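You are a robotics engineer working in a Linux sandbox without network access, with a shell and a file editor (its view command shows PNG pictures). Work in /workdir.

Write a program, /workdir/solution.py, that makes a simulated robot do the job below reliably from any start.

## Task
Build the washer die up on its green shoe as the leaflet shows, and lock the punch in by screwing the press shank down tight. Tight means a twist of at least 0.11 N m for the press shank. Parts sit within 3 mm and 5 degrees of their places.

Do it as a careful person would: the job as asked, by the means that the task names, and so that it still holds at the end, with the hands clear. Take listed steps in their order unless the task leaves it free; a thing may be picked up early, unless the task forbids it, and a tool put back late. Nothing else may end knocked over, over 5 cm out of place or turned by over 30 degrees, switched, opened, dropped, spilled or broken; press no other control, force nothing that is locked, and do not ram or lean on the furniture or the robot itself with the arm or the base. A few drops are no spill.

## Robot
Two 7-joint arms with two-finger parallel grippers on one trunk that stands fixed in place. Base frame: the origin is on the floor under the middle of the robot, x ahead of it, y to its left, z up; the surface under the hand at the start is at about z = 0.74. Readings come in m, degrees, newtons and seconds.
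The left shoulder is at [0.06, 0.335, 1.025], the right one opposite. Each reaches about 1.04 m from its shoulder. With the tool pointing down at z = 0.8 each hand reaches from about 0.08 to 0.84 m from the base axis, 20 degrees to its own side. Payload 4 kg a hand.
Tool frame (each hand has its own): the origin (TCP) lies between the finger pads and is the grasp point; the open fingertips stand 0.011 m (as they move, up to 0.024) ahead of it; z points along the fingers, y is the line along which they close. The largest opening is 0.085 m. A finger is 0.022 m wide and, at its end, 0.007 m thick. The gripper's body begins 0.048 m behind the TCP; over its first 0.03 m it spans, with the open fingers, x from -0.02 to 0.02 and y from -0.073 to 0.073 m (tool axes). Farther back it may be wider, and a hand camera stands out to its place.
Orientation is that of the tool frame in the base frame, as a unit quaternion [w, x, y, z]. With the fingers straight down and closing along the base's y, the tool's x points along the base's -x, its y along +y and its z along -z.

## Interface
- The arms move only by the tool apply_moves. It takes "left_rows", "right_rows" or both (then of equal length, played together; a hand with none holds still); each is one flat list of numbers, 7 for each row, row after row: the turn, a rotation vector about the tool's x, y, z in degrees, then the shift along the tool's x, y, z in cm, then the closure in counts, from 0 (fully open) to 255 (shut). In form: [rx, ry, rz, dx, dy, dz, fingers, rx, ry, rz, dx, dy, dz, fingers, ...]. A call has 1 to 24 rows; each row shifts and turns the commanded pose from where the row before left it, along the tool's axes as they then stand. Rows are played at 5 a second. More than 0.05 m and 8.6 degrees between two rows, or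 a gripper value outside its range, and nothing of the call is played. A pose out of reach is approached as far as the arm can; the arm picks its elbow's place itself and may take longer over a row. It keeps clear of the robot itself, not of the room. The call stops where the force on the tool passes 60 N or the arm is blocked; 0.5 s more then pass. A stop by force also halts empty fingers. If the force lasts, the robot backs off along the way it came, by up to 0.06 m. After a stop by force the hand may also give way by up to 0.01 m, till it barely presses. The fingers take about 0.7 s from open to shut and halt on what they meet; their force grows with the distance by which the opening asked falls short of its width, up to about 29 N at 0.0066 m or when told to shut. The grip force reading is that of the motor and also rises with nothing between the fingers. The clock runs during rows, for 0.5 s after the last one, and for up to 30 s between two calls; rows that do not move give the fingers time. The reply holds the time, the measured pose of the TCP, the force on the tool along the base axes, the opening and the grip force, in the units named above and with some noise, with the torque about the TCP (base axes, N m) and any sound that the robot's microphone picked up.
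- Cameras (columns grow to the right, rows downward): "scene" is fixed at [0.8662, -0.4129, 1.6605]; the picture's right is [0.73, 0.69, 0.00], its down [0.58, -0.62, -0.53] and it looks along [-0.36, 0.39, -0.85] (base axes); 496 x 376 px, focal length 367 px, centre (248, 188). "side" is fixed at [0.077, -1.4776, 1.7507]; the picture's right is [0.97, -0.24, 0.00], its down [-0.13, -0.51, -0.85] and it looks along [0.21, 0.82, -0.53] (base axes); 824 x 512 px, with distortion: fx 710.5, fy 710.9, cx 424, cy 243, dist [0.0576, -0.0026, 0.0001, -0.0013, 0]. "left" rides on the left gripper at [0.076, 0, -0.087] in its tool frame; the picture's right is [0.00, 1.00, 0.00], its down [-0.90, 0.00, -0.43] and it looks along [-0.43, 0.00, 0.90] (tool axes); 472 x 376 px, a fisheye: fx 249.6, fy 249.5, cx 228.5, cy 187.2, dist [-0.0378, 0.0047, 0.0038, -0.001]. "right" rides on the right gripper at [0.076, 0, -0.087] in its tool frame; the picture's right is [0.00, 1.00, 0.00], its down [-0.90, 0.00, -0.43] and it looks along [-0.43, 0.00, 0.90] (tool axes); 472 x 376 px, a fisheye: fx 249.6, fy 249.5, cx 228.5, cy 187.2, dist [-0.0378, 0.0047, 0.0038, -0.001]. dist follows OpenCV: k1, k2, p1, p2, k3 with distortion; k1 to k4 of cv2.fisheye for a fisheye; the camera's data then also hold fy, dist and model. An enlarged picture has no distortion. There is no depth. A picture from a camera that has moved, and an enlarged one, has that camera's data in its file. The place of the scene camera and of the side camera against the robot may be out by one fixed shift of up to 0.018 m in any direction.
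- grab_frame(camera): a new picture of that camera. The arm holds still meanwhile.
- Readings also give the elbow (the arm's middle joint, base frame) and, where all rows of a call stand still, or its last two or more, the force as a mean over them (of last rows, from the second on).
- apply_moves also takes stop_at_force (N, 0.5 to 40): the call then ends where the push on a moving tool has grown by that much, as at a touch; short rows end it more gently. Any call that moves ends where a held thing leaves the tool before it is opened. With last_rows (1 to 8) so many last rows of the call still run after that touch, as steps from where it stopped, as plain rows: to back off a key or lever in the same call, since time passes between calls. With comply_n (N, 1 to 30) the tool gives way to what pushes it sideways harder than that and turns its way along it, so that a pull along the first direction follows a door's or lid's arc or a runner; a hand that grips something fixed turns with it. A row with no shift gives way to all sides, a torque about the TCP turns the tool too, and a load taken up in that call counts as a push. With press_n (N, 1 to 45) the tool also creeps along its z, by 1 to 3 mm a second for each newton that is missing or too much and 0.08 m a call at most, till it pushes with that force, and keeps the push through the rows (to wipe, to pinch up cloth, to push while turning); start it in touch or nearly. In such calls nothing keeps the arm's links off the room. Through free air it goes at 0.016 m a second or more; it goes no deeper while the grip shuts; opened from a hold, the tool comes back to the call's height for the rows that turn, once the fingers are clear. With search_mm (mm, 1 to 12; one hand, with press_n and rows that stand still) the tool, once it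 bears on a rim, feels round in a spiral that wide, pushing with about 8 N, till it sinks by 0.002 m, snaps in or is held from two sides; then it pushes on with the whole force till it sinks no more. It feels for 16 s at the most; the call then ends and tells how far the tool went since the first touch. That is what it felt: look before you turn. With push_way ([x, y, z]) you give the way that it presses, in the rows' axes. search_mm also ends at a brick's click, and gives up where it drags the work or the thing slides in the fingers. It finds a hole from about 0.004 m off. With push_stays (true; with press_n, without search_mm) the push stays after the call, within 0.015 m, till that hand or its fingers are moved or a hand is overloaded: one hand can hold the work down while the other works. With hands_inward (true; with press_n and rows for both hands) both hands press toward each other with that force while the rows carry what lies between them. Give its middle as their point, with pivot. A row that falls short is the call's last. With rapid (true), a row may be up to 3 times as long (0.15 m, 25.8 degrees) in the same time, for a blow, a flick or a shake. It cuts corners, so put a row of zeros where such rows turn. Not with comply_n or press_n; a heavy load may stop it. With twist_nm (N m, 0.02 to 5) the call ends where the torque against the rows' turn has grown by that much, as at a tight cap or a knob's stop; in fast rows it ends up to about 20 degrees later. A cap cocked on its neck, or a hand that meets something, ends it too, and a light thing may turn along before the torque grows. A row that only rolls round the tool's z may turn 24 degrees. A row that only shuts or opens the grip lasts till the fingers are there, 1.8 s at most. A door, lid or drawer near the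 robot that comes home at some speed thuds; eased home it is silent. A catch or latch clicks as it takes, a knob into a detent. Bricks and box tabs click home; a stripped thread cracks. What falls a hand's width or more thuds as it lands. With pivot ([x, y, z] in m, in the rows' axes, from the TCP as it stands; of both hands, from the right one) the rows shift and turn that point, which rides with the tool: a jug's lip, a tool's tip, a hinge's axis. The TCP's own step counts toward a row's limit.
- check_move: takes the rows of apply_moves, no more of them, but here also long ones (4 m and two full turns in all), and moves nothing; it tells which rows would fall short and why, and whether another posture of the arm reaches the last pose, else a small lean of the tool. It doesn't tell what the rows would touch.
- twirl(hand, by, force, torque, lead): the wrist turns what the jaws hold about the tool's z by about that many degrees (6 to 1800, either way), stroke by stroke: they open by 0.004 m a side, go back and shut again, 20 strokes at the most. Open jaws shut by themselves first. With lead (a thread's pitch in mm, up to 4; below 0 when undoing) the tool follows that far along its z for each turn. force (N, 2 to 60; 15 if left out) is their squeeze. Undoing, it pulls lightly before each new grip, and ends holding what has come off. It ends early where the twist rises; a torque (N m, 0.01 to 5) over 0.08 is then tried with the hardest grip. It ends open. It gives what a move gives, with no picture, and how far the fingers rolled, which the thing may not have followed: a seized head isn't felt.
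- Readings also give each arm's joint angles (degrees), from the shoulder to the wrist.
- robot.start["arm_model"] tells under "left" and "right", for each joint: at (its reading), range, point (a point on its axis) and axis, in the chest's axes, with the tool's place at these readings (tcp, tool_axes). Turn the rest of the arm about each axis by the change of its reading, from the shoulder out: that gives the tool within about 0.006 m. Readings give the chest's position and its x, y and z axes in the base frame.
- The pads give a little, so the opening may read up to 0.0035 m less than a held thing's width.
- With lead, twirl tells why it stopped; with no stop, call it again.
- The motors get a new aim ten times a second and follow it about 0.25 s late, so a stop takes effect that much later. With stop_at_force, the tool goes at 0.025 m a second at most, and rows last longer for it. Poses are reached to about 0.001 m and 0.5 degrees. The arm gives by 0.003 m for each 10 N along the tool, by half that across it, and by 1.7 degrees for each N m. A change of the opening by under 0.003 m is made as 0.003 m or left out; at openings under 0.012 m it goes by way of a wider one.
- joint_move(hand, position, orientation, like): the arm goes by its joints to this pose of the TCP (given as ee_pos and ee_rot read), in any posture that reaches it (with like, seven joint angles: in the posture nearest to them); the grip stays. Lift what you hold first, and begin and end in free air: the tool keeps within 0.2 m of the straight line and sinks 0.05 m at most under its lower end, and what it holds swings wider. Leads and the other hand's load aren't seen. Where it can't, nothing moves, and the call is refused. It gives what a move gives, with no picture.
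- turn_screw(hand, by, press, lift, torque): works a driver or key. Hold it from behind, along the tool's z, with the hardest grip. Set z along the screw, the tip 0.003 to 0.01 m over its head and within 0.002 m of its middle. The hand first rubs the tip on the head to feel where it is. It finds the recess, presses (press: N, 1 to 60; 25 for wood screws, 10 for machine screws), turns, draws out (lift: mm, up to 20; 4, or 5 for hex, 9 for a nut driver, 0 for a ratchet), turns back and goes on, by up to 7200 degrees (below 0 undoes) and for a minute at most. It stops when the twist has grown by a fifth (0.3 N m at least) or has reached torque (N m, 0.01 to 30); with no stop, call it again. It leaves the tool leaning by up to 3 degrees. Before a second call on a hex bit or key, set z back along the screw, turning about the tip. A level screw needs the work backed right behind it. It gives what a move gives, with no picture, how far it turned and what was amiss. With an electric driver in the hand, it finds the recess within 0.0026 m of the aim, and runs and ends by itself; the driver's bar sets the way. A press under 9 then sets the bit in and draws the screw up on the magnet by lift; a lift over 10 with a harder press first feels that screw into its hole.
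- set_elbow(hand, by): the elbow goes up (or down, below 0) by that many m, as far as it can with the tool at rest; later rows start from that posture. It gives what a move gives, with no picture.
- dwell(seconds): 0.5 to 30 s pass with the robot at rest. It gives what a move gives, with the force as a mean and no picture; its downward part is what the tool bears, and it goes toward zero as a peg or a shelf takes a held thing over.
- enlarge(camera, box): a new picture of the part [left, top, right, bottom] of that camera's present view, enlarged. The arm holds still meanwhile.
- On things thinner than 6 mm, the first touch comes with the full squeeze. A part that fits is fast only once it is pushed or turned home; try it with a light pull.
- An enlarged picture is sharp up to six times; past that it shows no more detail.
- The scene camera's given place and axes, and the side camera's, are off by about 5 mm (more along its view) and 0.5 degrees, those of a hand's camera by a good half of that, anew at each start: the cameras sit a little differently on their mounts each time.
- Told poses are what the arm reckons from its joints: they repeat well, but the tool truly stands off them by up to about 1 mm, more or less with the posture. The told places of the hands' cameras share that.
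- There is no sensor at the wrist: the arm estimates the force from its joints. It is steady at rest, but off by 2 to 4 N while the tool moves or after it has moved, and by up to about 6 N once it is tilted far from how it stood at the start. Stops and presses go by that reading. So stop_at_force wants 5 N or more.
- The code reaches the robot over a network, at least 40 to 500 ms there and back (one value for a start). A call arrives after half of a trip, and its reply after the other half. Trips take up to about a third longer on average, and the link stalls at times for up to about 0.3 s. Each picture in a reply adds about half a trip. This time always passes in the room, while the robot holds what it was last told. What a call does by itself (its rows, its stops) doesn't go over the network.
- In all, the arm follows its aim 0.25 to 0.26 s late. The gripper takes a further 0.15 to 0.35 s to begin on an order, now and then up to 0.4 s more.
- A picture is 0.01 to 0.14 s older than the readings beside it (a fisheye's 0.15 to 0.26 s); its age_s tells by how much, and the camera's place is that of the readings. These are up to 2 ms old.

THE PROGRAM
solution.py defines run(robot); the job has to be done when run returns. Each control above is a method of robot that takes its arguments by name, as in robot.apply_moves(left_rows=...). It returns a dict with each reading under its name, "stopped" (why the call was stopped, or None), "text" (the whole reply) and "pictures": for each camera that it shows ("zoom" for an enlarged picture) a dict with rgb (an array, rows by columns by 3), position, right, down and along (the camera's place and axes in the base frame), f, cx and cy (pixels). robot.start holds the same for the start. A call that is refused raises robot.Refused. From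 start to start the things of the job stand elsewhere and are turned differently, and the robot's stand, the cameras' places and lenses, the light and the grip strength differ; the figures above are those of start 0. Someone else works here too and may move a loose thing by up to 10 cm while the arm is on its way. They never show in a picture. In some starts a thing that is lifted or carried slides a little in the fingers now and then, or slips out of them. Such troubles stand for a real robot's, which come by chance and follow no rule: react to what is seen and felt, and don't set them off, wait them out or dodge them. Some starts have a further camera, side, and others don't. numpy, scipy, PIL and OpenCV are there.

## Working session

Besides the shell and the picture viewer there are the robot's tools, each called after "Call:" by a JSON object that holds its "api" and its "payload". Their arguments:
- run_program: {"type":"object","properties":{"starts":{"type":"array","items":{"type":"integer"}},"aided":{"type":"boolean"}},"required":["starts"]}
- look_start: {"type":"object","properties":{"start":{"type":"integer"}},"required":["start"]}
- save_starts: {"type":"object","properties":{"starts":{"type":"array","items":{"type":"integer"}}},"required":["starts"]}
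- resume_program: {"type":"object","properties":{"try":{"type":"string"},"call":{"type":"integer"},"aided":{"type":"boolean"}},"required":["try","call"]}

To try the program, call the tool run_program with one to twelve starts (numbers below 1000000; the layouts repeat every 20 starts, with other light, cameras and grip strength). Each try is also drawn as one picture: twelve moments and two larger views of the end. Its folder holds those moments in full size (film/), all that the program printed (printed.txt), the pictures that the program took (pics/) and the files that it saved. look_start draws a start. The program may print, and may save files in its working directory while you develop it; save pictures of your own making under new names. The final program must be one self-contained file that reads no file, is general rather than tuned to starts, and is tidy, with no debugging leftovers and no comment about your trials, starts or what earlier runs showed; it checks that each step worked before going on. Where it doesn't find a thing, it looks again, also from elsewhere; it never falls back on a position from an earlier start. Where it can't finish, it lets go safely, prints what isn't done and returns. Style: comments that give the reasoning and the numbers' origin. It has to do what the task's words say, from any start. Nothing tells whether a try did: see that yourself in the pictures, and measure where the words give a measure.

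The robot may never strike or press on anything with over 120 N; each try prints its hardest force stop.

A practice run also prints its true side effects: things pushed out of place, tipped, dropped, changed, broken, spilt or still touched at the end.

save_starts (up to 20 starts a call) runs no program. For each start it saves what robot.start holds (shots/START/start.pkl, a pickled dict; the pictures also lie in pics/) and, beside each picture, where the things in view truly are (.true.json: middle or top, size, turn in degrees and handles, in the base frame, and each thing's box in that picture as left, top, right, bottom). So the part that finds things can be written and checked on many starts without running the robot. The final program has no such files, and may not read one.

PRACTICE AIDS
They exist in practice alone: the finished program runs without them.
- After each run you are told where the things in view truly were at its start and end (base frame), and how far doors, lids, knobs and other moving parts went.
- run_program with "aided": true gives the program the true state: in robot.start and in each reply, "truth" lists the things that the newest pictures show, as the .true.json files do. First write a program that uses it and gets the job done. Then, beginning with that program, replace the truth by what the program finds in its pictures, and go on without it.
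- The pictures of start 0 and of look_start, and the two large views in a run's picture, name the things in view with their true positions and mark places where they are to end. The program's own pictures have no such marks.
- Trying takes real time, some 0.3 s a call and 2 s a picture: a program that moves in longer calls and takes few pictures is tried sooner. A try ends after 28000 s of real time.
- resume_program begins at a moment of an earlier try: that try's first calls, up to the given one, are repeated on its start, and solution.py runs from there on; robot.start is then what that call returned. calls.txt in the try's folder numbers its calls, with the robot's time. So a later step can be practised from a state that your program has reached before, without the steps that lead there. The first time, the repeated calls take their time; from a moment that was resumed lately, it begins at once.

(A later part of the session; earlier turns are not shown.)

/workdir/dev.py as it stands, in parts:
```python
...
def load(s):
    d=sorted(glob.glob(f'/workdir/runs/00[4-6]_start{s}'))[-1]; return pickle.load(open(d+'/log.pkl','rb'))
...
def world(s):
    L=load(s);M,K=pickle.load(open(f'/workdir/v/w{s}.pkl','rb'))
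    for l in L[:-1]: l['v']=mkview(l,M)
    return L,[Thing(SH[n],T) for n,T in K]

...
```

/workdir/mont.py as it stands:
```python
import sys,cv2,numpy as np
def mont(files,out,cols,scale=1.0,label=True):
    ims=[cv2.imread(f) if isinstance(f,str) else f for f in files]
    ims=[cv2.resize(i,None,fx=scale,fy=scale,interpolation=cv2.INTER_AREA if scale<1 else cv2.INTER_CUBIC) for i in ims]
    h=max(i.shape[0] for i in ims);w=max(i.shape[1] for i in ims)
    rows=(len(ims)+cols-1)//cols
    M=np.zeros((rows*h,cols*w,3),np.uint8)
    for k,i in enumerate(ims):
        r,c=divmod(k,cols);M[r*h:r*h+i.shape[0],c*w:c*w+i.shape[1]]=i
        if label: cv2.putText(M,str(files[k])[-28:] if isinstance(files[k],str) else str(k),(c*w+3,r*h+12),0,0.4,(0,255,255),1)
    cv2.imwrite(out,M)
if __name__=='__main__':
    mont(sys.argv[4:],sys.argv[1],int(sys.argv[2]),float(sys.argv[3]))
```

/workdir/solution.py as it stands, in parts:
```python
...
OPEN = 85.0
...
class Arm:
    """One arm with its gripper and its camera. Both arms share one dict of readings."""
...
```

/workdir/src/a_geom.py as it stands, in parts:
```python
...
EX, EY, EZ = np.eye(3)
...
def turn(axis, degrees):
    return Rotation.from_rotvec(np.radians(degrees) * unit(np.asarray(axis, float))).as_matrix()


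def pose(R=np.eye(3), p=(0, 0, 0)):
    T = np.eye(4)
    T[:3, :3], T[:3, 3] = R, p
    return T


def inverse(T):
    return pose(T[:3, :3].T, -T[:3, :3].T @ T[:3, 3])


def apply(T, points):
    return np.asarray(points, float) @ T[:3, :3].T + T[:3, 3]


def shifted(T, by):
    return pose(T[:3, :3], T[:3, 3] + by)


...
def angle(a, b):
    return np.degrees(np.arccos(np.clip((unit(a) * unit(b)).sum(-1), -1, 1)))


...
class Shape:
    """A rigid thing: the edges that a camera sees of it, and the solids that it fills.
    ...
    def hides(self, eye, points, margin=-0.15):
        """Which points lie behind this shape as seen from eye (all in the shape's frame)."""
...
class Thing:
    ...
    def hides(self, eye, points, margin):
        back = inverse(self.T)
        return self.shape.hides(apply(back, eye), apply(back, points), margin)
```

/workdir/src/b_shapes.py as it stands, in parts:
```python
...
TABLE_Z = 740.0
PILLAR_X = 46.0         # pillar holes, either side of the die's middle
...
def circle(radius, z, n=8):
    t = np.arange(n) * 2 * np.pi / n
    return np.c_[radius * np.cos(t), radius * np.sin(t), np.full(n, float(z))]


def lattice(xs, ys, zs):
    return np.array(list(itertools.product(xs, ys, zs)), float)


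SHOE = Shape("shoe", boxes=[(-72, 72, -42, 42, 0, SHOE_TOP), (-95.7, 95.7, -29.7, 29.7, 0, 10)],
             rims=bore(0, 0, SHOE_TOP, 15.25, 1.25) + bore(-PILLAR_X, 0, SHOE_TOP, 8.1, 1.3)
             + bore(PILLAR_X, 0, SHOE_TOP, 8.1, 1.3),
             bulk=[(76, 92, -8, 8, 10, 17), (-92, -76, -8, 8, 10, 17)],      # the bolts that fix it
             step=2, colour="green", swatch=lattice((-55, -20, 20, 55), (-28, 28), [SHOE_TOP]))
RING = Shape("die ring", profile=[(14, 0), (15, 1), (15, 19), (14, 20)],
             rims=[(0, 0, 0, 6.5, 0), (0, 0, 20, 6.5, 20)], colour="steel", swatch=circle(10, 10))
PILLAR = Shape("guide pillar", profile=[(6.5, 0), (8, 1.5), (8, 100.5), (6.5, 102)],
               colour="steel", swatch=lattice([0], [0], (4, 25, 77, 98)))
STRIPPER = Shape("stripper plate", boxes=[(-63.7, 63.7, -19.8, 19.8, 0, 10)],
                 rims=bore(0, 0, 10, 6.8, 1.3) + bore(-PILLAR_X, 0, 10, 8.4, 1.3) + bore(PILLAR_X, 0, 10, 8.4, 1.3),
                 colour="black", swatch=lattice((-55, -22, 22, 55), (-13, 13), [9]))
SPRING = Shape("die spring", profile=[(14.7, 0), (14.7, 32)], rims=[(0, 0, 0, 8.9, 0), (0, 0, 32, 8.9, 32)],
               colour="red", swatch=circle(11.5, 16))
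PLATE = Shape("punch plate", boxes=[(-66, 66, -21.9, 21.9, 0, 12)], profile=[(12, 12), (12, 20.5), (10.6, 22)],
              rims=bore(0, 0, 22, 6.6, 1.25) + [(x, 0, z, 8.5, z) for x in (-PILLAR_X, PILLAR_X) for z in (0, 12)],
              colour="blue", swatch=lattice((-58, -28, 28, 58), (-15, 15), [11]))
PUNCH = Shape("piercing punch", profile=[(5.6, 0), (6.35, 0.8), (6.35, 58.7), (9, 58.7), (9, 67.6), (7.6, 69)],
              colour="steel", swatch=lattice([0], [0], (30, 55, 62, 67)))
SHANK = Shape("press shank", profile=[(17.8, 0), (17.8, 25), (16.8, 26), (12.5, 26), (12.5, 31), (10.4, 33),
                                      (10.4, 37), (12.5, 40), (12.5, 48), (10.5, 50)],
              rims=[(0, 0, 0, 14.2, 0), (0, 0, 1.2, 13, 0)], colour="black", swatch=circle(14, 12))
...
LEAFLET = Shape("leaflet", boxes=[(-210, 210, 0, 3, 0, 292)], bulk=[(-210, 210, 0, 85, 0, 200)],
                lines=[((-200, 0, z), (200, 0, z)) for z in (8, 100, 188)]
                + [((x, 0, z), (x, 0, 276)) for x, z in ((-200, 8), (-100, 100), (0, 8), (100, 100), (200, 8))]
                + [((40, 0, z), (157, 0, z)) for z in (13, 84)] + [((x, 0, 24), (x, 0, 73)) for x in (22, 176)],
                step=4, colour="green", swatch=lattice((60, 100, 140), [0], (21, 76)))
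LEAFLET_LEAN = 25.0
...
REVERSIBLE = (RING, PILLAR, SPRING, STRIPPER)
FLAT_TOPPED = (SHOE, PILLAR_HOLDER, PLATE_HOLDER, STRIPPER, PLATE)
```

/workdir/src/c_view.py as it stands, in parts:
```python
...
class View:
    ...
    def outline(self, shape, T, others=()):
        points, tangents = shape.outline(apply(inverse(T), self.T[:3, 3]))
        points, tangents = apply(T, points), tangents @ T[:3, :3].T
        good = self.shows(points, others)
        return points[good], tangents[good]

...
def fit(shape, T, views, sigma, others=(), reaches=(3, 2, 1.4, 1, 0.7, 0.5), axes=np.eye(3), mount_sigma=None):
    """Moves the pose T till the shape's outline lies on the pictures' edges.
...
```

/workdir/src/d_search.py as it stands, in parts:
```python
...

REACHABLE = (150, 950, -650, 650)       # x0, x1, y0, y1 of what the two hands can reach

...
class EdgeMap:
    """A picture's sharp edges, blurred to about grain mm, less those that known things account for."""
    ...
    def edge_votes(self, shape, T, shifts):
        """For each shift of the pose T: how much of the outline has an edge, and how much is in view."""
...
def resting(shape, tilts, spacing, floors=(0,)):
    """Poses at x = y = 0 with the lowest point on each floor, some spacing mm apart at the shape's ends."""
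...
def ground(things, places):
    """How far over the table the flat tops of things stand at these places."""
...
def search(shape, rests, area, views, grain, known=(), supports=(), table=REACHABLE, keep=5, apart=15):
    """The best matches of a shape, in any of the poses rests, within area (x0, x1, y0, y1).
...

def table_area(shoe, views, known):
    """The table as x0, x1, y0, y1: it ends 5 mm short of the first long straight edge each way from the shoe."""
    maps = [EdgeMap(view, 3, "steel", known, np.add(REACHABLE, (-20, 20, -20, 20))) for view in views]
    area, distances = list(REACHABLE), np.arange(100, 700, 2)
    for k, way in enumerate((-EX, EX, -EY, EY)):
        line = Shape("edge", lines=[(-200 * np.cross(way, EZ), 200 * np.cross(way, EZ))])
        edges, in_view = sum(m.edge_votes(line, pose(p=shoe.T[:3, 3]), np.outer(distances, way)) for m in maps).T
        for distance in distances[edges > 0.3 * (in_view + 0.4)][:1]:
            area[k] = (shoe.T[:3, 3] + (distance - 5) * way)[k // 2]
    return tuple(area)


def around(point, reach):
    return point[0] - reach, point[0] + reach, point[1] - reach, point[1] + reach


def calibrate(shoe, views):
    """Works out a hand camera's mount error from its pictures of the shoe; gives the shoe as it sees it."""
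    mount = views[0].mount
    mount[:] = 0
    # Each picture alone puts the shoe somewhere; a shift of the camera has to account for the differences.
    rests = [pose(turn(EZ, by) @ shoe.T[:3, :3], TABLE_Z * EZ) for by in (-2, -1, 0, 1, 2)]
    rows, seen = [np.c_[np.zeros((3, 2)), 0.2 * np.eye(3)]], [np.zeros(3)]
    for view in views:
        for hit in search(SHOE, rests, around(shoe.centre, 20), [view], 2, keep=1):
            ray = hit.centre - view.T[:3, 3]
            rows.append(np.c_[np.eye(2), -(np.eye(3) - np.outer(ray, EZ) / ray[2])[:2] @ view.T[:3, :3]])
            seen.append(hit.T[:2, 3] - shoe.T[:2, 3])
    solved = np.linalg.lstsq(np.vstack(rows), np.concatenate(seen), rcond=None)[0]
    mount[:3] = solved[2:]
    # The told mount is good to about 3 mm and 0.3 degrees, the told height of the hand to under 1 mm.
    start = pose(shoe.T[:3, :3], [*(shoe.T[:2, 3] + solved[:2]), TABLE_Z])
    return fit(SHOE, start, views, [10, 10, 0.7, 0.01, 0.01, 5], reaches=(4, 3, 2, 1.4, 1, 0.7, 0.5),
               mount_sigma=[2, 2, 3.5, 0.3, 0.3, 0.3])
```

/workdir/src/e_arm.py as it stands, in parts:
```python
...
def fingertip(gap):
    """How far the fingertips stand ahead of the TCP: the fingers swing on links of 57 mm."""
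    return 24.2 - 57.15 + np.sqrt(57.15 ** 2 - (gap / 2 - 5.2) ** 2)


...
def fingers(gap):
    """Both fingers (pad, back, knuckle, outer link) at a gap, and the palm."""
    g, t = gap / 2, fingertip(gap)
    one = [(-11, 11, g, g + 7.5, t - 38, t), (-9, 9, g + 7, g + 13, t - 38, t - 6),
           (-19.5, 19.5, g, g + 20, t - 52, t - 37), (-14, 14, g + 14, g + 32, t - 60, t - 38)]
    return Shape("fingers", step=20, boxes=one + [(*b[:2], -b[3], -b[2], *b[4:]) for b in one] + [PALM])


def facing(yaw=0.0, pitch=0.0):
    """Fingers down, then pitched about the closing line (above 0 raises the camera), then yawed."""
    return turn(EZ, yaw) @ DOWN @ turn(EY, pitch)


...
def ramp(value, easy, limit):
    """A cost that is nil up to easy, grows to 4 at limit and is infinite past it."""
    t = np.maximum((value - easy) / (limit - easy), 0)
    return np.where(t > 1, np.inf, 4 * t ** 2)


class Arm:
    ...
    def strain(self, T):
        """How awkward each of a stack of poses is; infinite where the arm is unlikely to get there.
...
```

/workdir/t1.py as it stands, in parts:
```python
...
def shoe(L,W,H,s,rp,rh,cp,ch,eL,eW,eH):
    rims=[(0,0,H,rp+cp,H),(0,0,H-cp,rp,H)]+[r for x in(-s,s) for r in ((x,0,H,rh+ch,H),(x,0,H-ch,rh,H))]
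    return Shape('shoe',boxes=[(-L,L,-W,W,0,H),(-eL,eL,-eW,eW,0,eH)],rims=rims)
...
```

```bash
cd /workdir && python3 - <<'E'
s=open('/workdir/src/d_search.py').read()
a=s.index("def table_area(")
s=s[:a]+'''def table_area(shoe, views, known):
    """The table as x0, x1, y0, y1: in front and at the sides it ends at the first long straight edge."""
    maps = [EdgeMap(view, 3, "steel", known, np.add(REACHABLE, (-20, 20, -20, 20))) for view in views]
    area, distances = list(REACHABLE), np.arange(160, 700, 2)
    for k, way in ((0, -EX), (2, -EY), (3, EY)):
        line = Shape("edge", lines=[(-200 * np.cross(way, EZ), 200 * np.cross(way, EZ))])
        edges, in_view = sum(m.edge_votes(line, pose(p=shoe.T[:3, 3]), np.outer(distances, way)) for m in maps).T
        share = edges / (in_view + 0.4)
        for distance in distances[share > max(0.18, 0.6 * share.max())][:1]:
            area[k] = (shoe.T[:3, 3] + (distance - 4) * way)[k // 2]
    return tuple(area)


def around(point, reach):
    return point[0] - reach, point[0] + reach, point[1] - reach, point[1] + reach


def overview_matches(shape, views, known, table):
    """Where on the table a thing may be, best first, going by pictures from high up."""
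    supports = [thing for thing in known if thing.shape in FLAT_TOPPED]
    if shape in LYING:
        # Pillars and the punch may stand in a holder's socket, which is 30 mm deep.
        rests = resting(shape, [0], 5, (0, -30) if shape in (PILLAR, PUNCH) else (0,))
        rests += resting(shape, [LYING[shape]] + [180] * (shape not in REVERSIBLE) + [40] * (shape is RING), 5)
        hits = search(shape, rests, table, views, 3, known, supports, table, keep=12, apart=10)
        fits = [fit(shape, hit.T, views, [4, 4, 3, 8, 8, 8], known, (2.5, 2, 1.5)) for hit in hits]
        # The search passes over the edges of known things and the fit is the finer, so both have a say.
        for hit, thing in zip(hits, fits):
            thing.score = np.sqrt(thing.score * hit.score)
    else:
        grain = np.clip(shape.radius / 21, 3, 6)
        rests = resting(shape, [0], 1.6 * grain, (0, 23) if shape in (PLATE, STRIPPER) else (0,))
        if shape is LEAFLET:
            rests = [pose(turn(EZ, yaw) @ turn(EX, -LEAFLET_LEAN), TABLE_Z * EZ) for yaw in range(-136, -43, 2)]
        hits = search(shape, rests, table, views, grain, known, keep=6, apart=8)
        fits = [fit(shape, hit.T, views, FLAT, known, (6, 4, 3, 4, 3, 2)) for hit in hits]
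    matches = []
    for thing in sorted(fits, key=lambda t: -t.score):
        if all(np.linalg.norm((thing.centre - other.centre)[:2]) > 20 for other in matches):
            matches.append(thing)
    return matches


def close_match(guess, views, known):
    """The pose near a guess, at any tilt and on any of the tops there, that close pictures bear out best."""
    shape = guess.shape
    supports = [thing for thing in known if thing.shape in FLAT_TOPPED]
    tops = np.unique(np.round(ground(supports, guess.centre + lattice(*[(-30, 0, 30)] * 2, [0]))))
    tilts = [0, 12, -12, 24, -24]
    if shape in LYING:
        tilts = [0, 20, 40, 62, LYING[shape]] + [120, 150, 180] * (shape not in REVERSIBLE)
    rests = resting(shape, tilts, 4, {0, *tops})
    hits = search(shape, rests, around(guess.centre, 25), views, 2.5, known, keep=8, apart=5)
    fits = [fit(shape, start.T, views, [4, 4, 4, 8, 8, 8], known) for start in [guess] + hits]
    return max(fits, key=lambda thing: thing.score)


def calibrate(shoe, views):
    """Works out a hand camera's mount error from its pictures of the shoe; gives the shoe as it sees it."""
    mount = views[0].mount
    mount[:] = 0
    # Each picture alone puts the shoe somewhere; a shift of the camera has to account for the differences.
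    rests = [pose(turn(EZ, by) @ shoe.T[:3, :3], TABLE_Z * EZ) for by in (-2, -1, 0, 1, 2)]
    rows, seen = [], []
    for view in views:
        for hit in search(SHOE, rests, around(shoe.centre, 20), [view], 2, keep=1):
            ray = hit.centre - view.T[:3, 3]
            rows.append(np.c_[np.eye(2), -(np.eye(3) - np.outer(ray, EZ) / ray[2])[:2] @ view.T[:3, :3]])
            seen.append(hit.T[:2, 3] - shoe.T[:2, 3])
    # One of the pictures may have misled, so each is left out in turn.
    firsts = [np.zeros(5)]
    for k in range(len(rows)):
        A = np.vstack(rows[:k] + rows[k + 1:] + [np.c_[np.zeros((3, 2)), 0.2 * np.eye(3)]])
        firsts.append(np.linalg.lstsq(A, np.concatenate(seen[:k] + seen[k + 1:] + [np.zeros(3)]), rcond=None)[0])
    results = []
    for first in firsts:
        mount[:] = *first[2:], 0, 0, 0
        start = pose(shoe.T[:3, :3], [*(shoe.T[:2, 3] + first[:2]), TABLE_Z])
        # The told mount is good to about 3 mm and 0.3 degrees, the told height of the hand to under 1 mm.
        found = fit(SHOE, start, views, [10, 10, 0.7, 0.01, 0.01, 5], reaches=(4, 3, 2, 1.4, 1, 0.7, 0.5),
                    mount_sigma=[2, 2, 3.5, 0.3, 0.3, 0.3])
        results.append((found, mount.copy()))
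    found, mount[:] = max(results, key=lambda result: result[0].score)
    return found
'''
s=s.replace("REACHABLE = (150, 950, -650, 650)       # x0, x1, y0, y1 of what the two hands can reach","REACHABLE = (150, 900, -650, 650)       # x0, x1, y0, y1 of what the two hands can reach\nFLAT = [5, 5, 1, 0.01, 0.01, 4]         # how far a first match of something lying flat may be out")
open('/workdir/src/d_search.py','w').write(s)
s=open('/workdir/src/b_shapes.py').read()
s+='''# The round parts, with the tilt at which they lie on their side (the shank rests on its nut and its stem).
LYING = {RING: 90, PILLAR: 90, SPRING: 90, PUNCH: 87, SHANK: 103}

# Where parts may be pinched: height over the foot, and width there. The first serves for fitting the part.
GRIPS = {RING: [(15, 30)], PILLAR: [(85, 16), (51, 16)], STRIPPER: [(5, 39.6)], SPRING: [(22, 29.4)],
         PLATE: [(6, 43.8)], PUNCH: [(64, 18), (38, 12.7)], SHANK: [(24, 35.6), (16, 35.6)]}

# The leaflet's steps. x is along the shoe; over the shoe's underside, the part's foot ends at foot and meets
# its hole or its pillar at mouth. The heights add up from the parts' sizes and the holes' depths.
Seat = collections.namedtuple("Seat", "shape x foot mouth")
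SEATS = [Seat(RING, 0, 17, 26), Seat(PILLAR, -PILLAR_X, 5, 26), Seat(PILLAR, PILLAR_X, 5, 26),
         Seat(STRIPPER, 0, 37, 107), Seat(SPRING, -PILLAR_X, 47, 107), Seat(SPRING, PILLAR_X, 47, 107),
         Seat(PLATE, 0, 79, 107), Seat(PUNCH, 0, 43, 101), Seat(SHANK, 0, 91, 112)]
THREAD_LENGTH, THREAD_PITCH = 6.0, 1.5      # the shank takes the thread 6 mm short of tight, four turns before
'''
open('/workdir/src/b_shapes.py','w').write(s)
E
cat > src/f_plan.py <<'E'
# ---------------------------------------------------------------- planning

SLACK = 16.0        # the fingers come up to a part, and leave it, this much wider than it is
HOVER = 65.0        # from this far back along the fingers, where the camera has a last look

Grasp = collections.namedtuple("Grasp", "T width pitch cost fits")     # T: the tool in the part's frame
Plan = collections.namedtuple("Plan", "arm grasp pick place final")    # pick, place: the tool's poses


@functools.lru_cache(None)
def skin(shape, spacing):
    """Points on a shape's surface, spacing mm apart at most."""
    def spaced(a, b):
        return np.linspace(a, b, int(np.ceil((b - a) / spacing)) + 1)

    grids = [(lattice(*[spaced(a, b) for a, b in box]), box) for box in shape.boxes]
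    points = [grid[(grid[:, :, None] == box).any((1, 2))] for grid, box in grids]
    points += [circle(max(r0, r1), z, 12) for r0, z0, r1, z1 in shape.barrels for z in spaced(z0, z1)]
    return np.vstack(points)


@functools.lru_cache(None)
def hand_points(*gaps):
    """The hand's surface with the fingers at these gaps; a fourth column adds 5 mm to all but the fingers."""
    points = np.vstack([skin(fingers(gap), 8) for gap in gaps])
    points = np.vstack([points[points[:, 2] > PALM[5]], skin(HAND_BODY, 13)])
    return np.c_[points, 5.0 * (points[:, 2] <= PALM[5])]


def clearances(cloud, poses, things, enough):
    """How near a cloud of points, at any of the poses, comes to each thing (no more than enough is told)."""
    points = np.vstack([apply(T, cloud[:, :3]) for T in poses])
    extra = np.tile(cloud[:, 3], len(poses))
    rooms = []
    for thing in things:
        corners = apply(thing.T, skin(thing.shape, 999))
        near = np.flatnonzero(points[:, 2] < corners[:, 2].max() + enough + 5)
        for k in (0, 1):
            along = points[near, k]
            near = near[(along > corners[:, k].min() - enough - 5) & (along < corners[:, k].max() + enough + 5)]
        rooms.append((thing.distance(points[near]) - extra[near]).min(initial=enough))
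    return np.array(rooms + [enough])


def height(cloud, poses):
    """How far the cloud's lowest point stands over the table, for a pose or a stack of them."""
    return (poses[..., 2, :3] @ cloud[:, :3].T - cloud[:, 3]).min(-1) + poses[..., 2, 3] - TABLE_Z


@functools.lru_cache(None)
def grasps(shape):
    """Ways to pinch a part across its width, best first. Pitch 0 is straight from its top."""
    found = []
    for (over, width), pitch, depth, aside in itertools.product(GRIPS[shape], range(-100, 101, 10),
                                                                (10, 7, 4), (0, -5, 5)):
        # The pinched point lies depth mm up the pads and aside mm off their middle.
        R = facing(0, pitch)
        T = pose(R, over * EZ - R @ [aside, 0, fingertip(width) - depth])
        if shape.distance(apply(T, hand_points(width)[:, :3])).min() > -0.5:
            # The shank has to be on the wrist's axis to be screwed on; others may go in with the hand aslant.
            fits = over == GRIPS[shape][0][0] and not aside and abs(pitch) <= (0 if shape is SHANK else 20)
            found.append(Grasp(T, width, pitch, ((10 - depth) / 4) ** 2 + abs(aside) / 5, fits))
    return sorted(found, key=lambda grasp: grasp.cost)


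def twins(shape, T, either_way_up=False):
    """The poses in which a part fills the same room as at T."""
    R = T[:3, :3]
    if shape in LYING:
        R = R @ turn(EZ, np.degrees(np.arctan2(R[2, 1], R[2, 0])))      # so that y is level in the first
    poses = [pose(R @ turn(EZ, spin), T[:3, 3]) for spin in range(0, 360, 15 if shape in LYING else 180)]
    if either_way_up and shape in REVERSIBLE:
        poses += [P @ pose(turn(EY, 180), shape.height * EZ) for P in poses]
    return np.array(poses)


def easiest(arm, grasp, poses, things, rise, bound):
    """The cheapest of the tool poses for taking or leaving a part, with its cost; None if none is under bound.

    The hand has to get there along its fingers and also from rise mm above.
    """
    cloud = hand_points(grasp.width, grasp.width + SLACK)
    costs = np.maximum(arm.strain(poses), arm.strain(poses + pose(np.zeros((3, 3)), rise * EZ) * (np.arange(4) < 3)[:, None]))
    likely = np.flatnonzero(costs < bound)
    costs[likely] += ramp(height(cloud, poses[likely]), 10, 1.5)
    best = None
    for k in np.argsort(costs):
        if not costs[k] < bound:
            break
        T = poses[k]
        way = [T, shifted(T, -25 * T[:3, 2]), shifted(T, -HOVER * T[:3, 2]), shifted(T, rise / 2 * EZ)]
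        cost = costs[k] + ramp(clearances(cloud, way, things, 10), 10, 1.2).sum()
        if cost < bound:
            bound, best = cost, (T, cost)
    return best


def best_plan(arms, part, goals, rise, things, final):
    """The cheapest way for one of the arms to take a part to one of the poses goals, or None."""
    starts, bound, best = twins(part.shape, part.T, True), 30, None
    for arm, grasp in itertools.product(arms, grasps(part.shape)):
        if final and not grasp.fits:
            continue
        cost = grasp.cost + final * abs(grasp.pitch) / 3
        floor = arm.strain(goals @ grasp.T).min()
        pick = cost + floor < bound and easiest(arm, grasp, starts @ grasp.T, things, 70, bound - cost - floor)
        place = pick and easiest(arm, grasp, goals @ grasp.T, things, rise, bound - cost - pick[1])
        if place:
            bound, best = cost + pick[1] + place[1], Plan(arm, grasp, pick[0], place[0], final)
    return best


def viewpoint(arm, thing, things, earlier, turned=False):
    """A tool pose from which the camera sees a thing clearly, at an angle to the views earlier.

    With turned, the hand also stands at another yaw than in those. None if there is no such pose.
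    """
    # The thing is to show above the picture's middle, where the fingers are not in the way.
    rays = [turn(EY, across) @ turn(EX, up) @ EZ * far
            for across in (-20, 0, 20) for up in (8, 24) for far in np.array([200, 260, 320]) + thing.shape.radius / 2]
    sights = apply(arm.camera, rays)
    turns = [facing(yaw, pitch) for yaw in range(0, 360, 20) for pitch in (-40, -20, 0, 15)]
    poses = np.array([pose(R, thing.centre - R @ sight) for R in turns for sight in sights])
    eyes = (poses @ arm.camera)[:, :3, 3]
    costs = arm.strain(poses) + np.linalg.norm(eyes - thing.centre, axis=1) / 60
    costs += np.linalg.norm(poses[:, :3, 3] - arm.aim[:3, 3], axis=1) / 600 + angle(poses[:, :3, 0], arm.aim[:3, 0]) / 120
    costs += ramp(poses[:, 2, 3] - TABLE_Z, EMPTY_HEIGHT + 30, EMPTY_HEIGHT + 20)
    for view in earlier:
        costs += ramp(angle(eyes - thing.centre, view.T[:3, 3] - thing.centre), 50, 10)
        costs += turned * np.minimum(ramp(angle(poses[:, :3, 1], view.T[:3, 0]), 75, 0), 9)
    bound, best = 30, None
    for k in np.argsort(costs)[:150]:
        if not costs[k] < bound:
            break
        points = apply(thing.T, thing.shape.outline(apply(inverse(thing.T), eyes[k]))[0][::4])
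        hidden = np.any([other.hides(eyes[k], points, -0.7) for other in things], 0).mean()
        cost = costs[k] + 8 * hidden
        if cost < bound and clearances(hand_points(OPEN), [poses[k]], things, 20).min() >= 20:
            bound, best = cost, poses[k]
    return best
E
python3 - <<'E'
def sub(f,a,b,n=1):
    s=open(f).read(); assert s.count(a)>=1,(f,a); open(f,'w').write(s.replace(a,b,n))
sub('/workdir/src/f_plan.py',"arm.strain(poses + pose(np.zeros((3, 3)), rise * EZ) * (np.arange(4) < 3)[:, None]))","arm.strain(pose(p=rise * EZ) @ poses))")
sub('/workdir/src/f_plan.py',"\nGrasp = ","""# Over the table: an empty hand passes above the tallest loose thing (a pillar in its holder, 112 mm), and a
# part above the tallest small one (the punch, 69 mm), in case they are no longer where they were seen.
EMPTY_HEIGHT, LOADED_HEIGHT = 125.0, 80.0

Grasp = """)
E
cat > t14.py <<'E'
from dev import *
st=pickle.load(open('shots/0/start.pkl','rb'))
arms=[Arm(None,h,dict(st)) for h in('left','right')]
for S in GRIPS:
    t=time.time();g=grasps(S);print(S.name,len(g),sum(x.fits for x in g),round(time.time()-t,1))
L,K=world(20)
t=time.time();p=viewpoint(arms[0],K[0],K[1:],[]);print(p,time.time()-t)
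E
OMP_NUM_THREADS=1 python3 t14.py
```

```text
die ring 189 15 0.1
guide pillar 378 15 0.1
stripper plate 175 15 0.0
die spring 189 15 0.0
punch plate 149 15 0.1
piercing punch 305 15 0.2
press shank 378 3 0.3
[[ -0.94  -0.34   0.   569.59]
 [ -0.34   0.94   0.    48.84]
 [  0.     0.    -1.   905.2 ]
 [  0.     0.     0.     1.  ]] 0.012531757354736328
```

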